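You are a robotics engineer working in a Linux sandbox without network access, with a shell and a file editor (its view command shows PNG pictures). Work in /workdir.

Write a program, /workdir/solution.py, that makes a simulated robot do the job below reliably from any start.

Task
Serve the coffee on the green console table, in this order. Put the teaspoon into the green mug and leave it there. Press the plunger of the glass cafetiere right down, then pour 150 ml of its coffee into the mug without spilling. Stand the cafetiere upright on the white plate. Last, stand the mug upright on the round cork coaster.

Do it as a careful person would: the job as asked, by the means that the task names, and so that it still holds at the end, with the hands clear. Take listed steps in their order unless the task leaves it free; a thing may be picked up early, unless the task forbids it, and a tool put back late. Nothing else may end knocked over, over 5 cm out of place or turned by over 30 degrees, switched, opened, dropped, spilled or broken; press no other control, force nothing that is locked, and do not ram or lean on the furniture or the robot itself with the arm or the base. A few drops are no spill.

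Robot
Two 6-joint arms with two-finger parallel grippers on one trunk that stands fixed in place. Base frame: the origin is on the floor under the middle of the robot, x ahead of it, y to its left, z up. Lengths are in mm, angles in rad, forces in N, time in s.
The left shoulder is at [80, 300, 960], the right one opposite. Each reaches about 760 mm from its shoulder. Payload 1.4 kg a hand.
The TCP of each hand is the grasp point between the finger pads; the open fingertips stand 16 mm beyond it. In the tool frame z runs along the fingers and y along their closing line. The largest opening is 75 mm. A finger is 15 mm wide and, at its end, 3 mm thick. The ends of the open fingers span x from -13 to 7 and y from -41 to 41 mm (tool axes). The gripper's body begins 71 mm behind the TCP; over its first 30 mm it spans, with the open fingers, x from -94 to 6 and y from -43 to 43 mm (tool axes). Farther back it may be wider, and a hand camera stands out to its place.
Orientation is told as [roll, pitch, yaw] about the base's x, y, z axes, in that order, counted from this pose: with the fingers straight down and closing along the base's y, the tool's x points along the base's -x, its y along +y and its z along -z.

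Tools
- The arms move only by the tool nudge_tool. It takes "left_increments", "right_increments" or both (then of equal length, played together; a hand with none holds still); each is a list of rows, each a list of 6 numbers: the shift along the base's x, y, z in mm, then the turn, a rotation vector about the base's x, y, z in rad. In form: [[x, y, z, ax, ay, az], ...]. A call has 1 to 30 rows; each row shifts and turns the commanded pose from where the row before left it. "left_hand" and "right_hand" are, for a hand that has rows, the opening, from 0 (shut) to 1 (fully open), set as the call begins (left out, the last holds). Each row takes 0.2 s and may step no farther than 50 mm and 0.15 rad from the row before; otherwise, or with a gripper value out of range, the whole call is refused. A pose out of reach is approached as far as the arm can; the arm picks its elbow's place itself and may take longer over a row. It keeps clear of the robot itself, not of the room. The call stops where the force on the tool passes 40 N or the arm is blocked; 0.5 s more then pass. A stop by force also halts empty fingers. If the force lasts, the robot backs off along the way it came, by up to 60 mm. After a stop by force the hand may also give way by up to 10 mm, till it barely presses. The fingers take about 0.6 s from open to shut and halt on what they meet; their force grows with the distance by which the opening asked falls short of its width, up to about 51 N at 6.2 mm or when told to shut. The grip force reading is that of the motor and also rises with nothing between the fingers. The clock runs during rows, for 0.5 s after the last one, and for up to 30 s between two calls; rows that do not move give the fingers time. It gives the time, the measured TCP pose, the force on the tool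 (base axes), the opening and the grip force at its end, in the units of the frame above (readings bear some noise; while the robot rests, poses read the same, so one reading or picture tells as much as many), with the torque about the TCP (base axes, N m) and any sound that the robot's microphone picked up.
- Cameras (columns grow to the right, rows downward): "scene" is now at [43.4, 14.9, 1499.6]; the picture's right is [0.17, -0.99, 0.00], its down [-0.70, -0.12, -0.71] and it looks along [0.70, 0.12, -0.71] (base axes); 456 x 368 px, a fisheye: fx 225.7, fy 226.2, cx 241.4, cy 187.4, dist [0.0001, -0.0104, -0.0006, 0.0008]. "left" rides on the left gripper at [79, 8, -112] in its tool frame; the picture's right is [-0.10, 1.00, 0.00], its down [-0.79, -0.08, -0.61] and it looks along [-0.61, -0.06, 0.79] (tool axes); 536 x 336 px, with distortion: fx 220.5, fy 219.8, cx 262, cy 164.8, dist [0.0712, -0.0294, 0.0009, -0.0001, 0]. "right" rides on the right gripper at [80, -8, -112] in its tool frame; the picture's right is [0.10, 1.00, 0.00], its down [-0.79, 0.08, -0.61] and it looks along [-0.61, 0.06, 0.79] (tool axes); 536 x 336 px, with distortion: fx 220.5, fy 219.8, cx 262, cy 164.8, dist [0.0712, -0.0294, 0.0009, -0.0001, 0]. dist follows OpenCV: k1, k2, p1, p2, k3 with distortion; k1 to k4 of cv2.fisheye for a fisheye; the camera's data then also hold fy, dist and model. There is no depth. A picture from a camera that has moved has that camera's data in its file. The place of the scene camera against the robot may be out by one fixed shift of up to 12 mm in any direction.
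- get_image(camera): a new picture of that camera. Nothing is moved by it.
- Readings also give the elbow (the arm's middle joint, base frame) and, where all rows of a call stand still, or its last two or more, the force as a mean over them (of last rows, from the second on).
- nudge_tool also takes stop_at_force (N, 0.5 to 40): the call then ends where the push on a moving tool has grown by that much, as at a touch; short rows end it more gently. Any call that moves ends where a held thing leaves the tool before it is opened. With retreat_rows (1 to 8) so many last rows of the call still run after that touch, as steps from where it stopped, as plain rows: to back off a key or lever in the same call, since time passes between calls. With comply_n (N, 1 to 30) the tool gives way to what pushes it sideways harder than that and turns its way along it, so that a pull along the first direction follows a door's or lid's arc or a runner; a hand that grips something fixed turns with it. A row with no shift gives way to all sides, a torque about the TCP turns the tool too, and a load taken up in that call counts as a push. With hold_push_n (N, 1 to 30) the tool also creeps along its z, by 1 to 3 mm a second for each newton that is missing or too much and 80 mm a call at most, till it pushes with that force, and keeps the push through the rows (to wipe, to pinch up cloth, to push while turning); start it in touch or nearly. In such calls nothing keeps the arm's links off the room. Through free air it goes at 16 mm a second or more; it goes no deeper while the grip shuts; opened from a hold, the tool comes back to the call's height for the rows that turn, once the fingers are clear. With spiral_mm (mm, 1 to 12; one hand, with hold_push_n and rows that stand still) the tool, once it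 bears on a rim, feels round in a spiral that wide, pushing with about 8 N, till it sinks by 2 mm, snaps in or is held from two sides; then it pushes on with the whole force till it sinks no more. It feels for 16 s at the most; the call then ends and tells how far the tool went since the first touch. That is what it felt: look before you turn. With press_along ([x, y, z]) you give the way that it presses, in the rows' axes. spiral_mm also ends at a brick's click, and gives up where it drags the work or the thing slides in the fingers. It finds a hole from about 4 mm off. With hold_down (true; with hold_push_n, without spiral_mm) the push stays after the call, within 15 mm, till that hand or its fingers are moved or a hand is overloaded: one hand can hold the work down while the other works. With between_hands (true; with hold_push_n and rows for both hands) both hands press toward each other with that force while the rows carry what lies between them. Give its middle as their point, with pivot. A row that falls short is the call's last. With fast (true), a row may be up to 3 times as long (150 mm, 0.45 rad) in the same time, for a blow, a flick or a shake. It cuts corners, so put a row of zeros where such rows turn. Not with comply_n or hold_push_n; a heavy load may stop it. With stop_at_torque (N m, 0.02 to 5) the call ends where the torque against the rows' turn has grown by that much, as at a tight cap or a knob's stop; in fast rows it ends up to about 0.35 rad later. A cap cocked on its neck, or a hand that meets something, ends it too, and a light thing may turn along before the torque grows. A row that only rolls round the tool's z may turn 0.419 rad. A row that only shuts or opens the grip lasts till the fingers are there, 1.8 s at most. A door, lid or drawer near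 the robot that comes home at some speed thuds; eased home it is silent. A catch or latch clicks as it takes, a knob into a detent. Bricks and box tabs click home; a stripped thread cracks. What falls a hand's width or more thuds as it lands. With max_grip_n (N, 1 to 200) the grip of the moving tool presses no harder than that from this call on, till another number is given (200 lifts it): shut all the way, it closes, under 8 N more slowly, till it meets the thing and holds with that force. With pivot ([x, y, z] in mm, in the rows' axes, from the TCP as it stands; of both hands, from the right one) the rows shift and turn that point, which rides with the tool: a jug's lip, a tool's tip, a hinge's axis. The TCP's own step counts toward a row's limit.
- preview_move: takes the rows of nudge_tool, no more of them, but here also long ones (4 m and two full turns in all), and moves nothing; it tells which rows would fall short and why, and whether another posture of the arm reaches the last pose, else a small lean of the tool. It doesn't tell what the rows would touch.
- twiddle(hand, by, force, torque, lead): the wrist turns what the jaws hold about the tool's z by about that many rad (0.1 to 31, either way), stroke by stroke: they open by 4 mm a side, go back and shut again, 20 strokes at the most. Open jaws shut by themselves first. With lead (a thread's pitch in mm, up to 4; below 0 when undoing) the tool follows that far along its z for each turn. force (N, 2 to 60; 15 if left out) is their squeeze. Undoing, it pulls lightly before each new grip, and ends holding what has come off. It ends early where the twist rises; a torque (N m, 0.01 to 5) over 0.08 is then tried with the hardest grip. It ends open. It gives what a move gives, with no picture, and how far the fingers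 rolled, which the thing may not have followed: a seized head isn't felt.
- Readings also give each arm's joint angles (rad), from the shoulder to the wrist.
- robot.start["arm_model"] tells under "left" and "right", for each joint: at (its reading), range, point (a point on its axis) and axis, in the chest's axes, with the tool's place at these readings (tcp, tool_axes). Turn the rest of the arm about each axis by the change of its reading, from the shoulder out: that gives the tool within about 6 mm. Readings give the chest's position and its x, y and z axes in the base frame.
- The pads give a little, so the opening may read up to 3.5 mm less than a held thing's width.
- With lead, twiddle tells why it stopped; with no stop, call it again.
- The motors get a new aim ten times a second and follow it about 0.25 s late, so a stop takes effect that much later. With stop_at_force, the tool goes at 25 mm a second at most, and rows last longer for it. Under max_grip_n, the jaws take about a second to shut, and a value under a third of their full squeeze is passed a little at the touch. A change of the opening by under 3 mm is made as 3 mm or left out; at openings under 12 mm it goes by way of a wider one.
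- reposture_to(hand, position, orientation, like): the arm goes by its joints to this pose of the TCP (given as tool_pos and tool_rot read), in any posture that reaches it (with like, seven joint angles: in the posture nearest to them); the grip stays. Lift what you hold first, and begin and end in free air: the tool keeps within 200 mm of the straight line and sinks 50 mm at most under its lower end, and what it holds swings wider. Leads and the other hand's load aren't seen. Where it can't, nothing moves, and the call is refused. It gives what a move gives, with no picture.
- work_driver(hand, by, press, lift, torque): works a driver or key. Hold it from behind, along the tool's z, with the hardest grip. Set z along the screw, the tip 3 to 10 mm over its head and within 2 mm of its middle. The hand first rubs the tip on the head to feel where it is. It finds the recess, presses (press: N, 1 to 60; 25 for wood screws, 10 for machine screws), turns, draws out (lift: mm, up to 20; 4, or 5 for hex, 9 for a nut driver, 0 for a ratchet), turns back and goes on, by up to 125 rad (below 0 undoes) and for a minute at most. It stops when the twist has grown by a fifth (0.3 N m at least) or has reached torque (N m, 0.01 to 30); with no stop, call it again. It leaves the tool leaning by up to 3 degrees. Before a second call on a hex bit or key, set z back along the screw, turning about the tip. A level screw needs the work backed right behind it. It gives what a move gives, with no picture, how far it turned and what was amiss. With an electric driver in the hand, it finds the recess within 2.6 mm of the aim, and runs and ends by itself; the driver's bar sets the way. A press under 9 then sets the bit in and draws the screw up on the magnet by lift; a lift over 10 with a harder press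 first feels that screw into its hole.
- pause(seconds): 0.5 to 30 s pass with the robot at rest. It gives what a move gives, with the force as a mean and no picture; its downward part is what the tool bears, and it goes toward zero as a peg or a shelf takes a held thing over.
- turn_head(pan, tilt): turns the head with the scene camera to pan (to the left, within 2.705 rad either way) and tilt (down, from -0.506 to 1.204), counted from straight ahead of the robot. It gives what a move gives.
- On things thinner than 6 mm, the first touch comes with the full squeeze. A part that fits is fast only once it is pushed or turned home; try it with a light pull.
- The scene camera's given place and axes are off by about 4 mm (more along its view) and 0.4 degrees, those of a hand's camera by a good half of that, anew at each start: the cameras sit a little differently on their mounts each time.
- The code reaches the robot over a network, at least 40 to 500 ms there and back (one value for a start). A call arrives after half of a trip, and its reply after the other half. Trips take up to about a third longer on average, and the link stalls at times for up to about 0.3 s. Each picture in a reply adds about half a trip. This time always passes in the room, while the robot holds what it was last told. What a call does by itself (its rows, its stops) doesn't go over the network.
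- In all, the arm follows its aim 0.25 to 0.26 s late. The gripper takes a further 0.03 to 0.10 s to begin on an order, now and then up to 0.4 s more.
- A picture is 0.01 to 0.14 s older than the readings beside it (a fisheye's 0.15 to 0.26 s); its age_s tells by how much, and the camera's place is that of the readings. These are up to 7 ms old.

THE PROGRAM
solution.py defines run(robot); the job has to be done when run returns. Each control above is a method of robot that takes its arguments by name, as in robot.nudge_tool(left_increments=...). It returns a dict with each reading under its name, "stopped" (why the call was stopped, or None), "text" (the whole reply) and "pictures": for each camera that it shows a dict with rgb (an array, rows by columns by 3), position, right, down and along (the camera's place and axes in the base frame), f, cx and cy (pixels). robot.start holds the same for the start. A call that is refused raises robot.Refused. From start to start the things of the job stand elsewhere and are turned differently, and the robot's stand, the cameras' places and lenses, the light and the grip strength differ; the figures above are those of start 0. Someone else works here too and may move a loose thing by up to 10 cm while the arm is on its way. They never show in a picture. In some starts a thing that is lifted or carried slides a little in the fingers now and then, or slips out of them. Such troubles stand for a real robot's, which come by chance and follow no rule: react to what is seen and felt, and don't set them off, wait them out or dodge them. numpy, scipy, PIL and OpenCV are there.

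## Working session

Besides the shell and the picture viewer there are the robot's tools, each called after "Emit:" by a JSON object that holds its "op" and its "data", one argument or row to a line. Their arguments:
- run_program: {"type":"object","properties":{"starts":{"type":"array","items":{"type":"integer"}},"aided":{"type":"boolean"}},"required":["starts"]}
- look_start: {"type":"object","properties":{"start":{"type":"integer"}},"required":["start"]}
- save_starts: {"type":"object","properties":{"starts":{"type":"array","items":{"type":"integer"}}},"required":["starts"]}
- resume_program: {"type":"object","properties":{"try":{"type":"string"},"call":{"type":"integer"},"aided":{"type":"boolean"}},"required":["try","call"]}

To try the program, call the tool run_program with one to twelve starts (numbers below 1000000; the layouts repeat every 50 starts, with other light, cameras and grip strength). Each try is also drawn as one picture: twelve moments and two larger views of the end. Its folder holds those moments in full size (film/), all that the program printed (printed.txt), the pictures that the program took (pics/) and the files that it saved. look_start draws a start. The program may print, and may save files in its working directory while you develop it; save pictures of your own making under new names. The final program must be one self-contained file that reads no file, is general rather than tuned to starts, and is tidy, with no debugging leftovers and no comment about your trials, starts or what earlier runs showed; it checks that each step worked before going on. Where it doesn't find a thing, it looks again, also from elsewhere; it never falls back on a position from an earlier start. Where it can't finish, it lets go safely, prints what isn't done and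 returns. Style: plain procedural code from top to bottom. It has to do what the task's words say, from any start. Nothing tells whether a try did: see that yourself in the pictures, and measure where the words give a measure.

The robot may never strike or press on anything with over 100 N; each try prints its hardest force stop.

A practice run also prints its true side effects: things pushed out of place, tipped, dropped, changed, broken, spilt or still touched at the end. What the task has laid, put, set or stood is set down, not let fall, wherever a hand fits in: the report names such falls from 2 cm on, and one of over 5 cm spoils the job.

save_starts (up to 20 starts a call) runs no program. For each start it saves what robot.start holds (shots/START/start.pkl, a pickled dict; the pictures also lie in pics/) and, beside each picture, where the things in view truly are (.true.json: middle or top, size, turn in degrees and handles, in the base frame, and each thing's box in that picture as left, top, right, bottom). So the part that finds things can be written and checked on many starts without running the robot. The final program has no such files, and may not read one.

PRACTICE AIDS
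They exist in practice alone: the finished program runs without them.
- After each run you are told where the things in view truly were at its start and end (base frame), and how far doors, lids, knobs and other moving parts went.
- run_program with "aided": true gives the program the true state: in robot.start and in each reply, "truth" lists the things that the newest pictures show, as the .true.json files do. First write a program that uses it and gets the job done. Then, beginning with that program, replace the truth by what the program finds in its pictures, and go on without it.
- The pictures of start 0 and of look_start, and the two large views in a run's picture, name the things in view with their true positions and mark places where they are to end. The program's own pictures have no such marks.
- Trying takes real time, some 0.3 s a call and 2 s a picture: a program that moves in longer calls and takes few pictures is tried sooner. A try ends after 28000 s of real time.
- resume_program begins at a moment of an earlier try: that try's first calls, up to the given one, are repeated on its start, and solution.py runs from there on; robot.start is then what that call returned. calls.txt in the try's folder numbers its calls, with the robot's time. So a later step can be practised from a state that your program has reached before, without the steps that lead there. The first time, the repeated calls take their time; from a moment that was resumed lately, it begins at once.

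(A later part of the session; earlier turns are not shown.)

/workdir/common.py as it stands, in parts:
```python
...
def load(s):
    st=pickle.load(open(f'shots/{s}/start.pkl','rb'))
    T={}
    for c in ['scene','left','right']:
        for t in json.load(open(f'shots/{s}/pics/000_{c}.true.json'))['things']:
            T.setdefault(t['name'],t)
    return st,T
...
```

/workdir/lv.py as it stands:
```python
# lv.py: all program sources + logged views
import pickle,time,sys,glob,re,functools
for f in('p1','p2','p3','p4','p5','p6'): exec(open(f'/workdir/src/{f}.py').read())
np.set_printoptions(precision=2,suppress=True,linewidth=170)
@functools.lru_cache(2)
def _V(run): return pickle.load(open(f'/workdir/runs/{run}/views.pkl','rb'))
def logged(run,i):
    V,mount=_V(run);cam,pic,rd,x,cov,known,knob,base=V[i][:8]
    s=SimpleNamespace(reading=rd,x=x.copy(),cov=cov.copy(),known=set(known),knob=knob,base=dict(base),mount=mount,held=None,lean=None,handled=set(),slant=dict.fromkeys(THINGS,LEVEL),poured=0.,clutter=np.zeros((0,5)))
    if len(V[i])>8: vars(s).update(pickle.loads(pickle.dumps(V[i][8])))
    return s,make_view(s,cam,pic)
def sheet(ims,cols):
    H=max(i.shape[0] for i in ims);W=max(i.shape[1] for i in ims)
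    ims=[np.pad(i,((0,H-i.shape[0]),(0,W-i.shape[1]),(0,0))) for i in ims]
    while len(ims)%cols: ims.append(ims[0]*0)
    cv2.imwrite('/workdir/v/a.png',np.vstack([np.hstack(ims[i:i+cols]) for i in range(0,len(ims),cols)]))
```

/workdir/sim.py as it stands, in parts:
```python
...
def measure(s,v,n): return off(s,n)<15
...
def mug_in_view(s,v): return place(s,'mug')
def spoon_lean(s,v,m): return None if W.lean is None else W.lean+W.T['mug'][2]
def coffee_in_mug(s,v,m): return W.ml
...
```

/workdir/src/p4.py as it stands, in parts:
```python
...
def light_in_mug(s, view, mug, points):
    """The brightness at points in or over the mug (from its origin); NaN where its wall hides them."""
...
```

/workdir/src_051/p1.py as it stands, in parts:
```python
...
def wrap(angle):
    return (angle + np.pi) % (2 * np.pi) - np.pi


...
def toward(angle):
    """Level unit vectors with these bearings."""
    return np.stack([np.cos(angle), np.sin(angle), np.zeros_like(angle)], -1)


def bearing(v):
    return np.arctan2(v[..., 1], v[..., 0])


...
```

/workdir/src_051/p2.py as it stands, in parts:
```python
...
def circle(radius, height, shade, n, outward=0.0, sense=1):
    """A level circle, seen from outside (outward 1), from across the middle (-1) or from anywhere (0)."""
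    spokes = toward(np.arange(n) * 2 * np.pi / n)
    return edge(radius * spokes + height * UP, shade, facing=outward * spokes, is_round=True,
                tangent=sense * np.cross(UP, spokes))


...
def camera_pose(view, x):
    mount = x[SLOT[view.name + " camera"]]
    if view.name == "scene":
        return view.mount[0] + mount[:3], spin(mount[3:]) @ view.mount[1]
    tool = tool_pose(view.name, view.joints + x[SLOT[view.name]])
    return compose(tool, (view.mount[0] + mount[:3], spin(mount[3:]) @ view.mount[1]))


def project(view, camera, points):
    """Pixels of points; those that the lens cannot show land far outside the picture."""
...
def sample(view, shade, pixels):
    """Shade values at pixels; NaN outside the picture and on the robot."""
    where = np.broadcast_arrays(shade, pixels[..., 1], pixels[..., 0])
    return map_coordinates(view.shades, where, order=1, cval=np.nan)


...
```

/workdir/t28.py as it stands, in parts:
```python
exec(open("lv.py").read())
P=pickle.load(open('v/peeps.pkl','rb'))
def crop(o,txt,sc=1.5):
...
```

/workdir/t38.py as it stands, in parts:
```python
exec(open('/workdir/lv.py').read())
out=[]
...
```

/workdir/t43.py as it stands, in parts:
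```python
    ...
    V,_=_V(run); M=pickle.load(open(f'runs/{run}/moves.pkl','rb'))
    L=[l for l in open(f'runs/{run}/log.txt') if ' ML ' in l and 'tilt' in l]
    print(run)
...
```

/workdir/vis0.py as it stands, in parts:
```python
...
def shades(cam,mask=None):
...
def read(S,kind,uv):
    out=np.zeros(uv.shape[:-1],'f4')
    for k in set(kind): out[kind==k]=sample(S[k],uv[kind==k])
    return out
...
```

View /workdir/v/a.png

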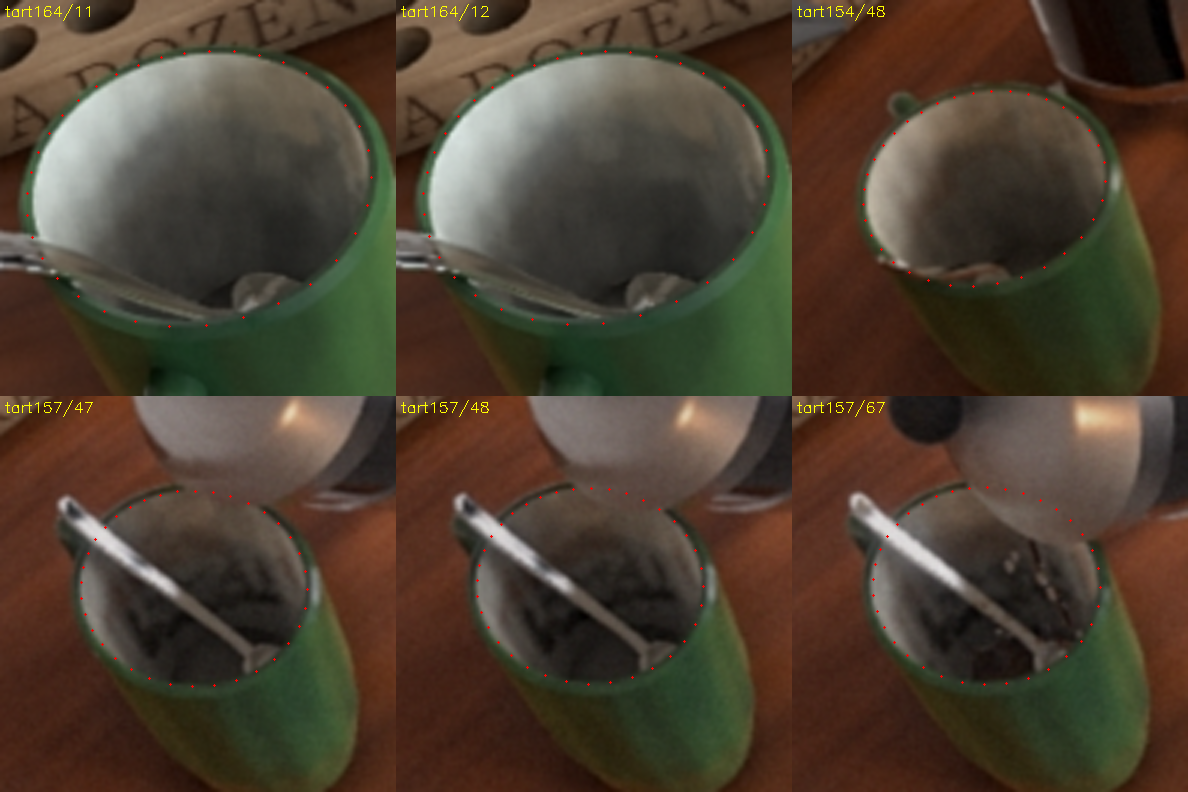

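```bash
cd /workdir && cat > t46.py <<'EOF'
# cache of peep and pour views (crop-free): state + picture + mug origin
exec(open('lv.py').read())
import os
out=[]
for d in sorted(glob.glob('runs/0[2-5]*')):
    run=d[5:]
    if not os.path.exists(d+'/views.pkl') or not os.path.exists(d+'/log.txt'): continue
    L=open(d+'/log.txt').read().split('\n'); last=None; todo=[]; peep=False
    for l in L:
        w=l.split()
        if len(w)>3 and w[1]=='pic' and w[3]=='left': last=int(w[2]); peep=False
        if len(w)>2 and w[1]=='LEAN': peep=w[2]
        if len(w)>2 and w[1]=='ML' and last is not None: todo.append((last,peep,float(w[2]),float(w[4]) if len(w)>4 else None))
    try:
        for i,peep,ml,tilt in todo:
            s,v=logged(run,i)
            if peep: measure(s,v,'mug')
            m=mug_in_view(s,v)
            if m is None: continue
            cam=camera_pose(v,s.x); c=project(v,cam,m+85*UP).astype(int); R=85
            x0,y0=max(c[0]-R,0),max(c[1]-R,0)
            pic={k:u for k,u in v.picture.items()}; pic['rgb']=pic['rgb'][y0:c[1]+R,x0:c[0]+R].copy(); pic['cx']=pic['cx']-x0; pic['cy']=pic['cy']-y0
            out.append(dict(run=run,i=i,peep=peep,ml=ml,tilt=tilt,x=s.x,mug=m,pic=pic,shades=np.float16(v.shades[:,y0:c[1]+R,x0:c[0]+R]) if peep else np.float16(v.shades[LIGHT:,y0:c[1]+R,x0:c[0]+R]),joints=v.joints,mount=v.mount))
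    except Exception as e: print(run,repr(e)[:80])
pickle.dump(out,open('v/peeps.pkl','wb'))
print(len(out),sum(bool(o['peep']) for o in out),[(o['run'],o['i']) for o in out if o['peep']=='None'])
EOF
OMP_NUM_THREADS=1 timeout 570 python t46.py 2>&1 | tail -12 | cut -c1-1500; ls -la v/peeps.pkl
```

```text
1956 189 [('029_start14', 40), ('030_start144', 54), ('031_start111', 41), ('031_start124', 59), ('031_start140', 8), ('031_start140', 9), ('032_start111', 10), ('032_start111', 25), ('036_start104', 46), ('036_start106', 8), ('036_start106', 9), ('036_start106', 30), ('036_start106', 31), ('036_start109', 35), ('036_start138', 41), ('036_start138', 53), ('036_start138', 65), ('037_start117', 8), ('037_start117', 9), ('052_start154', 48), ('053_start164', 11), ('053_start164', 12), ('053_start164', 22), ('053_start164', 23), ('053_start164', 33), ('053_start164', 34), ('053_start164', 44), ('053_start164', 45), ('053_start164', 55), ('053_start164', 56), ('053_start164', 66), ('053_start164', 67), ('053_start164', 77), ('053_start164', 78), ('053_start164', 88), ('053_start164', 89)]
-rw-r--r-- 1 agent agent 344767745 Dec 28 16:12 v/peeps.pkl
```

```bash
cd /workdir && cat > pk.py <<'EOF'
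exec(open('/workdir/lv.py').read())
P=pickle.load(open('/workdir/v/peeps.pkl','rb'))
def sv(o):
    sh=np.float32(o['shades'])
    if len(sh)==1: sh=np.repeat(sh,8,0)
    return SimpleNamespace(x=o['x']),SimpleNamespace(name='left',picture=o['pic'],mount=o['mount'],joints=o['joints'],shades=sh),o['mug']
def crop(o,K=2,R=60,txt='',dots=()):
    s,v,m=sv(o); cam=camera_pose(v,s.x); c=project(v,cam,m+90*UP).astype(int)
    im=cv2.copyMakeBorder(v.picture['rgb'][...,::-1],100,100,100,100,0)[c[1]+100-R:c[1]+100+R,c[0]+100-R:c[0]+100+R]
    im=cv2.resize(im,None,fx=K,fy=K,interpolation=cv2.INTER_CUBIC)
    for P_,col in dots:
        for p in project(v,cam,m+np.atleast_2d(P_)): cv2.circle(im,tuple(((p-c+R+.5)*K).astype(int)),2,col,-1)
    im=cv2.rotate(im,cv2.ROTATE_90_CLOCKWISE); cv2.putText(im,o['run'][1:3]+'_'+o['run'][9:]+'/%d '%o['i']+txt,(2,12),0,.4,(0,255,255),1)
    return im
EOF
cat > t47.py <<'EOF'
exec(open('pk.py').read())
ims=[]
for o in P:
    if o['peep'] and not(o['run']=='053_start164' and o['i']>12):
        s,v,m=sv(o)
        if spoon_lean(s,v,m) is None or o['peep']=='None': ims.append(crop(o,1.7,60,str(spoon_lean(s,v,m) is not None)))
sheet(ims,6)
EOF
OMP_NUM_THREADS=1 python t47.py
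```

```text
(no output)
```

View /workdir/v/a.png

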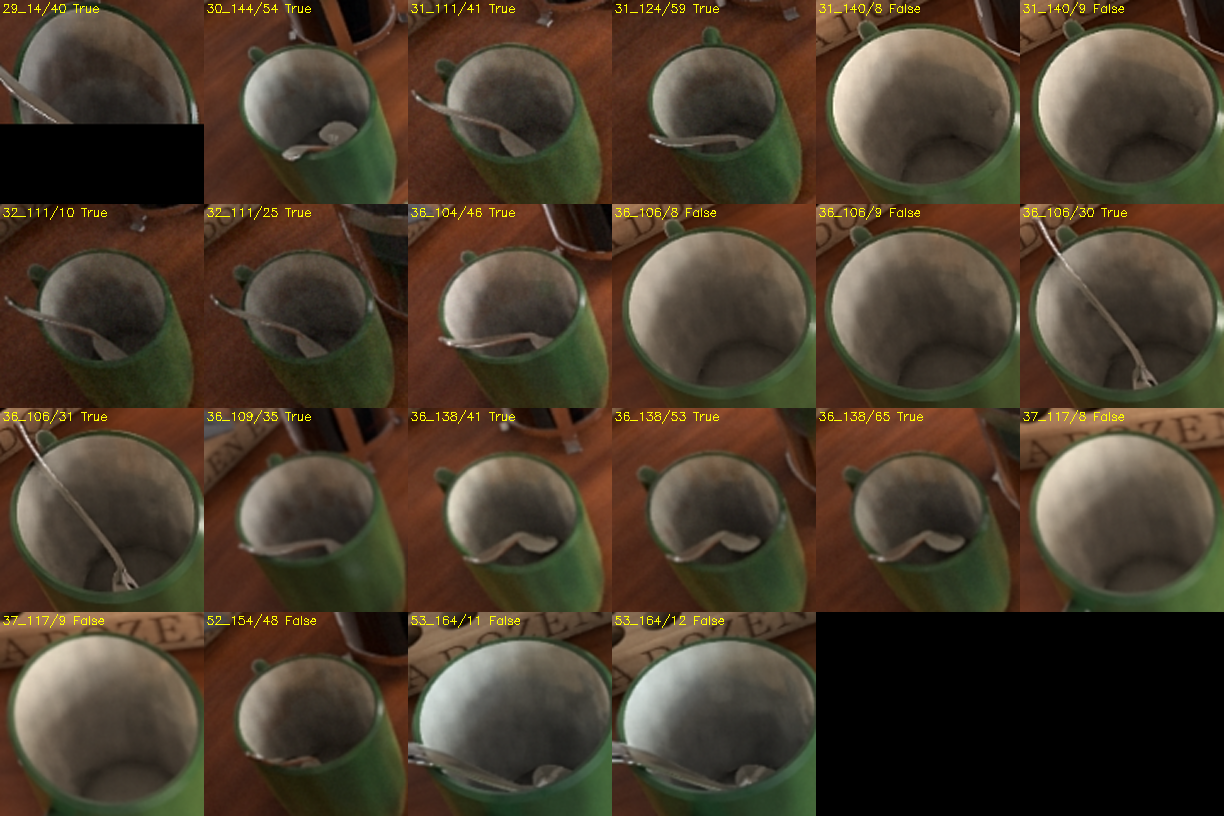

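```bash
cd /workdir && cat > t48.py <<'EOF'
exec(open('pk.py').read())
EMPTY={('031_start140',8),('031_start140',9),('036_start106',8),('036_start106',9),('037_start117',8),('037_start117',9)}
def feats(s,view,mug):
    camera, leans = camera_pose(view, s.x), np.arange(-180, 180, 3) * DEG
    def on_rings(shade, radii, shift=0.0):
        return sample(view, shade, project(view, camera, mug + 100 * UP + radii[:, None, None] * toward(leans) + shift))
    radii, steps = np.arange(2, 34, 1.5), 3 * toward(np.arange(4) * np.pi / 4)[:, None, None]
    streak = np.nan_to_num(2 * on_rings(LIGHT, radii) - on_rings(LIGHT, radii, steps) - on_rings(LIGHT, radii, -steps)).max(0)
    top=np.sort(streak.ravel())[-30:].mean()
    green, by_rim = on_rings(GREEN, np.arange(40.0, 43.0)).mean(0), np.minimum(streak[-3:].mean(0), 0.4)
    by_rim = np.max([np.roll(by_rim, k) * (1 - abs(k) / 12) for k in range(-7, 8)], 0)
    k=np.argmax(np.nan_to_num(np.nanmedian(green) - green) * by_rim)
    gmax=on_rings(GREEN, np.arange(38.0, 46.0)).max(0)
    gap=np.nan_to_num(np.minimum(np.max([np.roll(gmax,j) for j in range(3,10)],0),np.max([np.roll(gmax,-j) for j in range(3,10)],0))-gmax)
    st=np.nan_to_num(on_rings(STEEL,np.arange(46.0,53.0,2)).mean(0))
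    stub=st-np.maximum(np.min([np.roll(st,j) for j in range(2,7)],0),np.min([np.roll(st,-j) for j in range(2,7)],0))
    stub=np.max([np.roll(stub,j) for j in range(-4,5)],0)
    return top,k,gap,stub,leans
R=[]
for o in P:
    if o['peep'] and not(o['run']=='053_start164' and o['i']>12):
        top,k,gap,stub,leans=feats(*sv(o))
        near=np.abs(wrap(leans-leans[k]))<25*DEG; e=(o['run'],o['i']) in EMPTY
        if e: near[:]=False
        f=gap*stub
        R.append((top,o['run'],o['i'],e,leans[k]/DEG,gap[near].max(initial=0),gap[~near].max(),f[near].max(initial=0),f[~near].max(),leans[np.argmax(f)]/DEG))
R.sort()
for r in R[:26]: print('%.2f %s/%d %s lean %.0f gap %.2f / %.2f  f %.2f / %.2f at %.0f'%r)
A=np.array([r[5:9] for r in R if not r[3]])
print(np.percentile(A,[0,2,10,50,90,98,100],axis=0))
print([(r[1],r[2],round(r[4]),round(r[9]),round(r[7],2),round(r[8],2)) for r in R if r[8]>.12])
EOF
OMP_NUM_THREADS=1 python t48.py
```

```text
0.17 052_start154/48 False lean 90 gap 0.62 / 0.76  f 0.08 / 0.18 at -150
0.18 037_start117/9 True lean -6 gap 0.00 / 0.21  f 0.00 / 0.02 at -39
0.19 037_start117/8 True lean 42 gap 0.00 / 0.19  f 0.00 / 0.04 at -39
0.20 036_start106/8 True lean 0 gap 0.00 / 0.35  f 0.00 / 0.13 at -15
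0.21 036_start106/9 True lean -147 gap 0.00 / 0.60  f 0.00 / 0.22 at -15
0.24 031_start140/8 True lean -141 gap 0.00 / 0.57  f 0.00 / 0.09 at -12
0.25 031_start140/9 True lean -135 gap 0.00 / 0.60  f 0.00 / 0.12 at -66
0.26 053_start164/12 False lean 114 gap 0.75 / 0.17  f 0.73 / 0.06 at 105
0.27 053_start164/11 False lean 114 gap 0.74 / 0.15  f 0.71 / 0.02 at 105
0.45 029_start14/40 False lean 63 gap 0.07 / 0.30  f 0.07 / 0.03 at 48
0.68 038_start132/48 False lean 108 gap 0.50 / 0.38  f 0.09 / 0.17 at -21
0.69 036_start109/35 False lean 99 gap 0.41 / 0.32  f 0.07 / 0.21 at -57
0.72 030_start144/54 False lean 135 gap 0.82 / 0.38  f 0.15 / 0.23 at -24
0.75 037_start121/54 False lean 102 gap 0.42 / 0.20  f 0.22 / 0.09 at 93
0.77 036_start138/41 False lean 120 gap 0.75 / 0.32  f 0.18 / 0.10 at 111
0.78 036_start138/53 False lean 117 gap 0.72 / 0.51  f 0.20 / 0.19 at 111
0.80 032_start111/25 False lean 66 gap 0.47 / 0.52  f 0.45 / 0.09 at 57
0.80 031_start111/41 False lean 66 gap 0.49 / 0.36  f 0.49 / 0.05 at 54
0.80 036_start138/65 False lean 117 gap 0.68 / 0.37  f 0.18 / 0.08 at 111
0.81 032_start111/10 False lean 66 gap 0.51 / 0.34  f 0.49 / 0.05 at 60
0.83 051_start195/42 False lean 66 gap 0.50 / 0.63  f 0.48 / 0.10 at 60
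0.85 030_start100/35 False lean 57 gap 0.45 / 0.21  f 0.21 / 0.05 at 57
0.85 030_start102/59 False lean -3 gap 0.00 / 0.22  f 0.00 / 0.04 at -168
0.86 029_start0/34 False lean 48 gap 0.27 / 0.30  f 0.16 / 0.07 at 45
0.86 031_start138/59 False lean 84 gap 0.25 / 0.29  f 0.23 / 0.13 at 72
0.88 036_start104/46 False lean 93 gap 0.63 / 0.63  f 0.20 / 0.17 at 84
[[0.   0.09 0.   0.01]
 [0.01 0.13 0.   0.01]
 [0.14 0.2  0.05 0.04]
 [0.31 0.41 0.18 0.11]
 [0.55 0.74 0.4  0.25]
 [0.75 0.83 0.68 0.37]
 [0.85 0.91 0.83 0.47]]
[('052_start154', 48, 90, -150, np.float32(0.08), np.float32(0.18)), ('036_start106', 8, 0, -15, np.float32(0.0), np.float32(0.13)), ('036_start106', 9, -147, -15, np.float32(0.0), np.float32(0.22)), ('038_start132', 48, 108, -21, np.float32(0.09), np.float32(0.17)), ('036_start109', 35, 99, -57, np.float32(0.07), np.float32(0.21)), ('030_start144', 54, 135, -24, np.float32(0.15), np.float32(0.23)), ('036_start138', 53, 117, 111, np.float32(0.2), np.float32(0.19)), ('031_start138', 59, 84, 72, np.float32(0.23), np.float32(0.13)), ('036_start104', 46, 93, 84, np.float32(0.2), np.float32(0.17)), ('031_start133', 41, -6, -156, np.float32(0.02), np.float32(0.2)), ('031_start124', 59, 111, 102, np.float32(0.26), np.float32(0.16)), ('036_start103', 53, -9, -141, np.float32(0.07), np.float32(0.18)), ('036_start103', 65, 0, -144, np.float32(0.0), np.float32(0.17)), ('037_start116', 42, -27, -144, np.float32(0.0), np.float32(0.26)), ('038_start136', 48, 93, 87, np.float32(0.74), np.float32(0.14)), ('038_start135', 65, 93, 84, np.float32(0.64), np.float32(0.16)), ('038_start131', 42, -18, -144, np.float32(0.0), np.float32(0.17)), ('051_start195', 11, 21, 93, np.float32(0.11), np.float32(0.2)), ('053_start159', 36, 96, 90, np.float32(0.32), np.float32(0.13)), ('038_start142',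 47, 78, 72, np.float32(0.53), np.float32(0.15)), ('036_start111', 41, 24, -153, np.float32(0.24), np.float32(0.26)), ('038_start142', 59, 81, 72, np.float32(0.4), np.float32(0.13)), ('031_start110', 192, 18, -153, np.float32(0.05), np.float32(0.18)), ('036_start107', 41, 36, -156, np.float32(0.18), np.float32(0.19)), ('053_start161', 42, 42, 33, np.float32(0.18), np.float32(0.17)), ('036_start101', 40, 3, 171, np.float32(0.06), np.float32(0.27)), ('036_start110', 54, 18, -153, np.float32(0.07), np.float32(0.25)), ('031_start110', 132, 15, -147, np.float32(0.05), np.float32(0.3)), ('037_start122', 48, 42, 36, np.float32(0.33), np.float32(0.14)), ('053_start163', 42, 3, 12, np.float32(0.16), np.float32(0.15)), ('036_start126', 41, 3, 9, np.float32(0.32), np.float32(0.13)), ('031_start133', 17, -6, -135, np.float32(0.1), np.float32(0.17)), ('039_start137', 10, 6, 6, np.float32(0.27), np.float32(0.12)), ('037_start128', 35, 9, 12, np.float32(0.3), np.float32(0.15)), ('036_start106', 30, 15, 9, np.float32(0.25), np.float32(0.2)), ('052_start153', 42, -18, -144, np.float32(0.15), np.float32(0.25)), ('052_start155', 48, 15, -138, np.float32(0.13), np.float32(0.22)), ('036_start143', 53, 9, -138, np.float32(0.12), np.float32(0.14)), ('036_start106', 31, 12, 18, np.float32(0.24), np.float32(0.18)), ('051_start156', 35, 12, -147, np.float32(0.23), np.float32(0.47)), ('051_start168', 11, 3, -3, np.float32(0.29), np.float32(0.17)), ('033_start110', 58, 12, -150, np.float32(0.06), np.float32(0.3)), ('053_start157', 45, 21, -135, np.float32(0.11), np.float32(0.14)), ('038_start134', 11, -6, -3, np.float32(0.39), np.float32(0.13)), ('037_start120', 66, -3, -6, np.float32(0.17), np.float32(0.14)), ('052_start150', 36, 45, 33, np.float32(0.32), np.float32(0.12)), ('034_start110', 42, 12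, -150, np.float32(0.05), np.float32(0.34)), ('053_start157', 14, -9, -12, np.float32(0.2), np.float32(0.17)), ('034_start110', 53, 12, -147, np.float32(0.06), np.float32(0.41)), ('031_start125', 35, -12, -15, np.float32(0.35), np.float32(0.2)), ('053_start162', 11, 9, 6, np.float32(0.32), np.float32(0.21)), ('033_start110', 46, 12, -150, np.float32(0.05), np.float32(0.45)), ('051_start148', 41, 15, 18, np.float32(0.24), np.float32(0.12)), ('033_start110', 34, 12, -147, np.float32(0.07), np.float32(0.3)), ('051_start178', 35, 9, 15, np.float32(0.3), np.float32(0.14)), ('030_start119', 54, 12, 9, np.float32(0.16), np.float32(0.13)), ('053_start165', 11, 27, -138, np.float32(0.37), np.float32(0.38)), ('036_start126', 17, 9, 12, np.float32(0.37), np.float32(0.16)), ('034_start110', 31, 12, -147, np.float32(0.07), np.float32(0.34)), ('036_start107', 11, 12, -54, np.float32(0.21), np.float32(0.27)), ('038_start145', 11, -3, 0, np.float32(0.35), np.float32(0.17)), ('037_start128', 11, 9, 15, np.float32(0.39), np.float32(0.14)), ('031_start110', 11, 12, 96, np.float32(0.1), np.float32(0.12)), ('051_start178', 11, 9, 15, np.float32(0.49), np.float32(0.14)), ('051_start160', 11, 12, 72, np.float32(0.08), np.float32(0.13)), ('031_start140', 19, 9, 21, np.float32(0.29), np.float32(0.12)), ('037_start115', 11, -6, -138, np.float32(0.28), np.float32(0.32)), ('051_start147', 11, 0, 6, np.float32(0.21), np.float32(0.18)), ('036_start110', 11, 15, 69, np.float32(0.12), np.float32(0.13)), ('038_start136', 11, 0, 9, np.float32(0.45), np.float32(0.26)), ('030_start119', 24, 9, -138, np.float32(0.16), np.float32(0.21)), ('031_start141', 22, 27, 24, np.float32(0.17), np.float32(0.16)), ('036_start143', 23, 12, 6, np.float32(0.31), np.float32(0.17)), ('038_start142', 16, -18, -18, np.float32(0.18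), np.float32(0.13)), ('038_start130', 11, 12, 12, np.float32(0.24), np.float32(0.17)), ('031_start105', 47, 18, -138, np.float32(0.14), np.float32(0.33))]
```

```bash
cd /workdir && cat > t49.py <<'EOF'
exec(open('pk.py').read())
EMPTY={('031_start140',8),('031_start140',9),('036_start106',8),('036_start106',9),('037_start117',8),('037_start117',9),('052_start154',48),('053_start164',11),('030_start144',54),('038_start132',48),('036_start109',35),('037_start121',54),('036_start138',41)}
for o in P:
    if (o['run'],o['i']) in EMPTY:
        s,view,mug=sv(o); camera, leans = camera_pose(view, s.x), np.arange(-180, 180, 3) * DEG
        g=sample(view, GREEN, project(view, camera, mug + 100 * UP + np.arange(40.,43)[:, None, None] * toward(leans))).mean(0)
        c=np.nan_to_num(np.nanmedian(g)-g)
        print(o['run'],o['i'],'med %.2f'%np.nanmedian(g),(c.reshape(12,10).max(1)*100).astype(int))
# level data
D=[]
for o in P:
    s,view,mug=sv(o)
    heights = np.arange(4, 85, 0.5)
    spokes = toward(bearing(mug - camera_pose(view, s.x)[0]) + np.linspace(-45, 45, 31) * DEG)
    light = light_in_mug(s, view, mug, MUG_BORE * spokes + heights[:, None, None] * UP)
    D.append(dict(run=o['run'],i=o['i'],peep=o['peep'],ml=o['ml'],tilt=o['tilt'],light=light,now=coffee_in_mug(s,view,mug)))
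pickle.dump(D,open('v/levels.pkl','wb'))
EOF
OMP_NUM_THREADS=1 python t49.py
cat > t50.py <<'EOF'
import pickle,numpy as np,itertools
D=pickle.load(open('v/levels.pkl','rb')); heights=np.arange(4,85,.5)
for run,G in itertools.groupby(D,key=lambda d:d['run']):
    G=list(G); flow=False; top=0
    for d in G:
        t=d['tilt'] or 0
        if t>60: flow=True
        top=max(top,d['now'] if flow else 0)
        d['kind']='neg' if not flow and run[:3] not in('024','033','034','035') and (G[0]['now']<=0 or G[0]['peep']) and not(G[0]['ml']>100) else 'pos' if top>30 else '?'
def score(d,mode):
    light=np.ma.masked_invalid(d['light'])
    rises, shade = light[12:] - light[:-12], np.ma.median(light, 1).filled(0)
    rise = np.ma.median(rises, 1).filled(0) * (rises.count(1) > 10)
    darkness = shade[-1] - shade[:-12]
    if mode==1:
        m=np.ma.median(light,1); m[light.count(1)<=10]=np.ma.masked
        below=np.maximum.accumulate(m.filled(-9))[:-12]; above=np.minimum.accumulate(m.filled(9)[::-1])[::-1][12:]
        rise=np.minimum(rise,above-below)
    peak = np.argmax(rise * (darkness > 0.6))
    return rise[peak]*darkness[peak],rise[peak],darkness[peak],heights[6+peak],shade[peak]
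if __name__=='__main__':
  for mode in(0,1):
    N=sorted([(*score(d,mode),d['run'],d['i']) for d in D if d['kind']=='neg'],reverse=True)
    Q=sorted([(*score(d,mode),d['run'],d['i']) for d in D if d['kind']=='pos'])
    print(mode,len(N),len(Q))
    seen=set()
    for r in N[:150]:
        if r[5] not in seen and len(seen)<9: seen.add(r[5]); print(' neg %.2f rise %.2f dark %.2f h %.1f sh %.2f %s/%d'%r)
    seen=set()
    for r in Q[:150]:
        if r[5] not in seen and len(seen)<12: seen.add(r[5]); print(' pos %.2f rise %.2f dark %.2f h %.1f sh %.2f %s/%d'%r)
EOF
OMP_NUM_THREADS=1 python t50.py
```

```text
030_start144 54 med 0.45 [-10 -12   8   8  32  35  44  42   5 -11  44   4]
031_start140 8 med 0.58 [ 3 42 -1  4  2 14 42 42 18 -5  4  7]
031_start140 9 med 0.61 [ 9 46  0 19 18 16 42 45 21 -7  3 10]
036_start106 8 med 0.53 [ 3 26 -1  8  7 19 44 42 20 -4  2  2]
036_start106 9 med 0.49 [12 34  0 17 16 26 42 40  9 -4  2  1]
036_start109 35 med 0.32 [-14   0   1  17  30  31  31  20  31  31  -9  -7]
036_start138 41 med 0.35 [-5  3  9  8 18 35 35 33 15 35 32 -7]
037_start117 8 med 0.38 [-10 -19  -7  15  21  26  25  30  15  11   0 -20]
037_start117 9 med 0.40 [ -9 -16  -6   9  22  30  26  26  16  15  -2 -14]
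037_start121 54 med 0.34 [-14   7   3   5  15  33  33  29  25  33  -8 -10]
038_start132 48 med 0.30 [-30   5   6  15  25  28  29  29   6  29 -16 -12]
052_start154 48 med 0.31 [ 20  24   0  16  25  30  31  25  27  31 -12 -17]
053_start164 11 med 0.46 [  0 -12 -13   9  27  29  31  22   7  46  10 -11]
0 1018 550
 neg 0.24 rise 0.22 dark 1.11 h 27.0 sh -1.76 053_start157/54
 neg 0.16 rise 0.19 dark 0.82 h 7.0 sh -1.29 036_start109/35
 neg 0.13 rise 0.11 dark 1.20 h 7.0 sh -1.42 029_start40/11
 neg 0.13 rise 0.14 dark 0.93 h 49.5 sh -0.99 053_start164/78
 neg 0.12 rise 0.14 dark 0.87 h 48.0 sh -1.19 037_start122/11
 neg 0.12 rise 0.17 dark 0.70 h 48.0 sh -1.12 037_start120/11
 neg 0.12 rise 0.15 dark 0.77 h 52.5 sh -0.89 038_start142/16
 neg 0.12 rise 0.16 dark 0.76 h 51.0 sh -0.96 038_start132/11
 neg 0.12 rise 0.17 dark 0.72 h 55.5 sh -0.84 037_start117/9
 pos 0.13 rise 0.16 dark 0.80 h 45.0 sh -1.36 053_start157/68
 pos 0.25 rise 0.24 dark 1.03 h 24.5 sh -1.74 037_start116/62
 pos 0.31 rise 0.36 dark 0.86 h 43.0 sh -1.52 052_start153/69
 pos 0.32 rise 0.31 dark 1.02 h 19.0 sh -1.79 036_start104/65
 pos 0.33 rise 0.28 dark 1.19 h 16.0 sh -1.77 037_start122/66
 pos 0.34 rise 0.33 dark 1.02 h 19.5 sh -1.71 031_start133/58
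 pos 0.35 rise 0.28 dark 1.23 h 19.0 sh -1.82 038_start134/66
 pos 0.37 rise 0.40 dark 0.91 h 34.5 sh -1.75 030_start102/79
 pos 0.37 rise 0.27 dark 1.36 h 17.5 sh -1.88 031_start141/74
 pos 0.38 rise 0.34 dark 1.14 h 16.5 sh -1.91 038_start131/60
 pos 0.39 rise 0.36 dark 1.10 h 22.0 sh -1.73 038_start139/70
 pos 0.39 rise 0.41 dark 0.95 h 37.0 sh -1.69 052_start151/64
1 1018 550
 neg 0.17 rise 0.20 dark 0.86 h 45.0 sh -1.43 053_start157/63
 neg 0.14 rise 0.14 dark 0.99 h 47.0 sh -1.07 053_start164/55
 neg 0.13 rise 0.11 dark 1.20 h 7.0 sh -1.42 029_start40/11
 neg 0.12 rise 0.17 dark 0.70 h 48.0 sh -1.12 037_start120/11
 neg 0.12 rise 0.16 dark 0.76 h 51.0 sh -0.96 038_start132/11
 neg 0.12 rise 0.16 dark 0.74 h 55.5 sh -0.86 037_start117/8
 neg 0.11 rise 0.11 dark 1.03 h 7.0 sh -1.50 051_start195/52
 neg 0.11 rise 0.16 dark 0.71 h 47.0 sh -0.84 037_start128/46
 neg 0.11 rise 0.15 dark 0.72 h 60.0 sh -0.90 031_start124/17
 pos -0.61 rise -1.03 dark 0.59 h 8.0 sh -1.20 036_start109/60
 pos -0.44 rise -0.74 dark 0.59 h 8.0 sh -1.31 031_start113/59
 pos -0.38 rise -0.73 dark 0.52 h 7.0 sh -1.28 036_start104/67
 pos 0.01 rise 0.01 dark 0.61 h 55.0 sh -1.18 036_start138/86
 pos 0.03 rise 0.05 dark 0.63 h 46.5 sh -1.38 051_start156/56
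 pos 0.06 rise 0.08 dark 0.82 h 31.0 sh -1.59 053_start162/60
 pos 0.07 rise 0.08 dark 0.86 h 22.0 sh -1.55 031_start133/58
 pos 0.09 rise 0.12 dark 0.75 h 44.5 sh -1.32 053_start157/69
 pos 0.12 rise 0.15 dark 0.81 h 43.0 sh -1.51 052_start154/70
 pos 0.12 rise 0.17 dark 0.75 h 42.5 sh -1.34 051_start160/58
 pos 0.16 rise 0.19 dark 0.85 h 37.0 sh -1.51 052_start153/62
 pos 0.17 rise 0.18 dark 0.98 h 22.5 sh -1.59 051_start148/59
```

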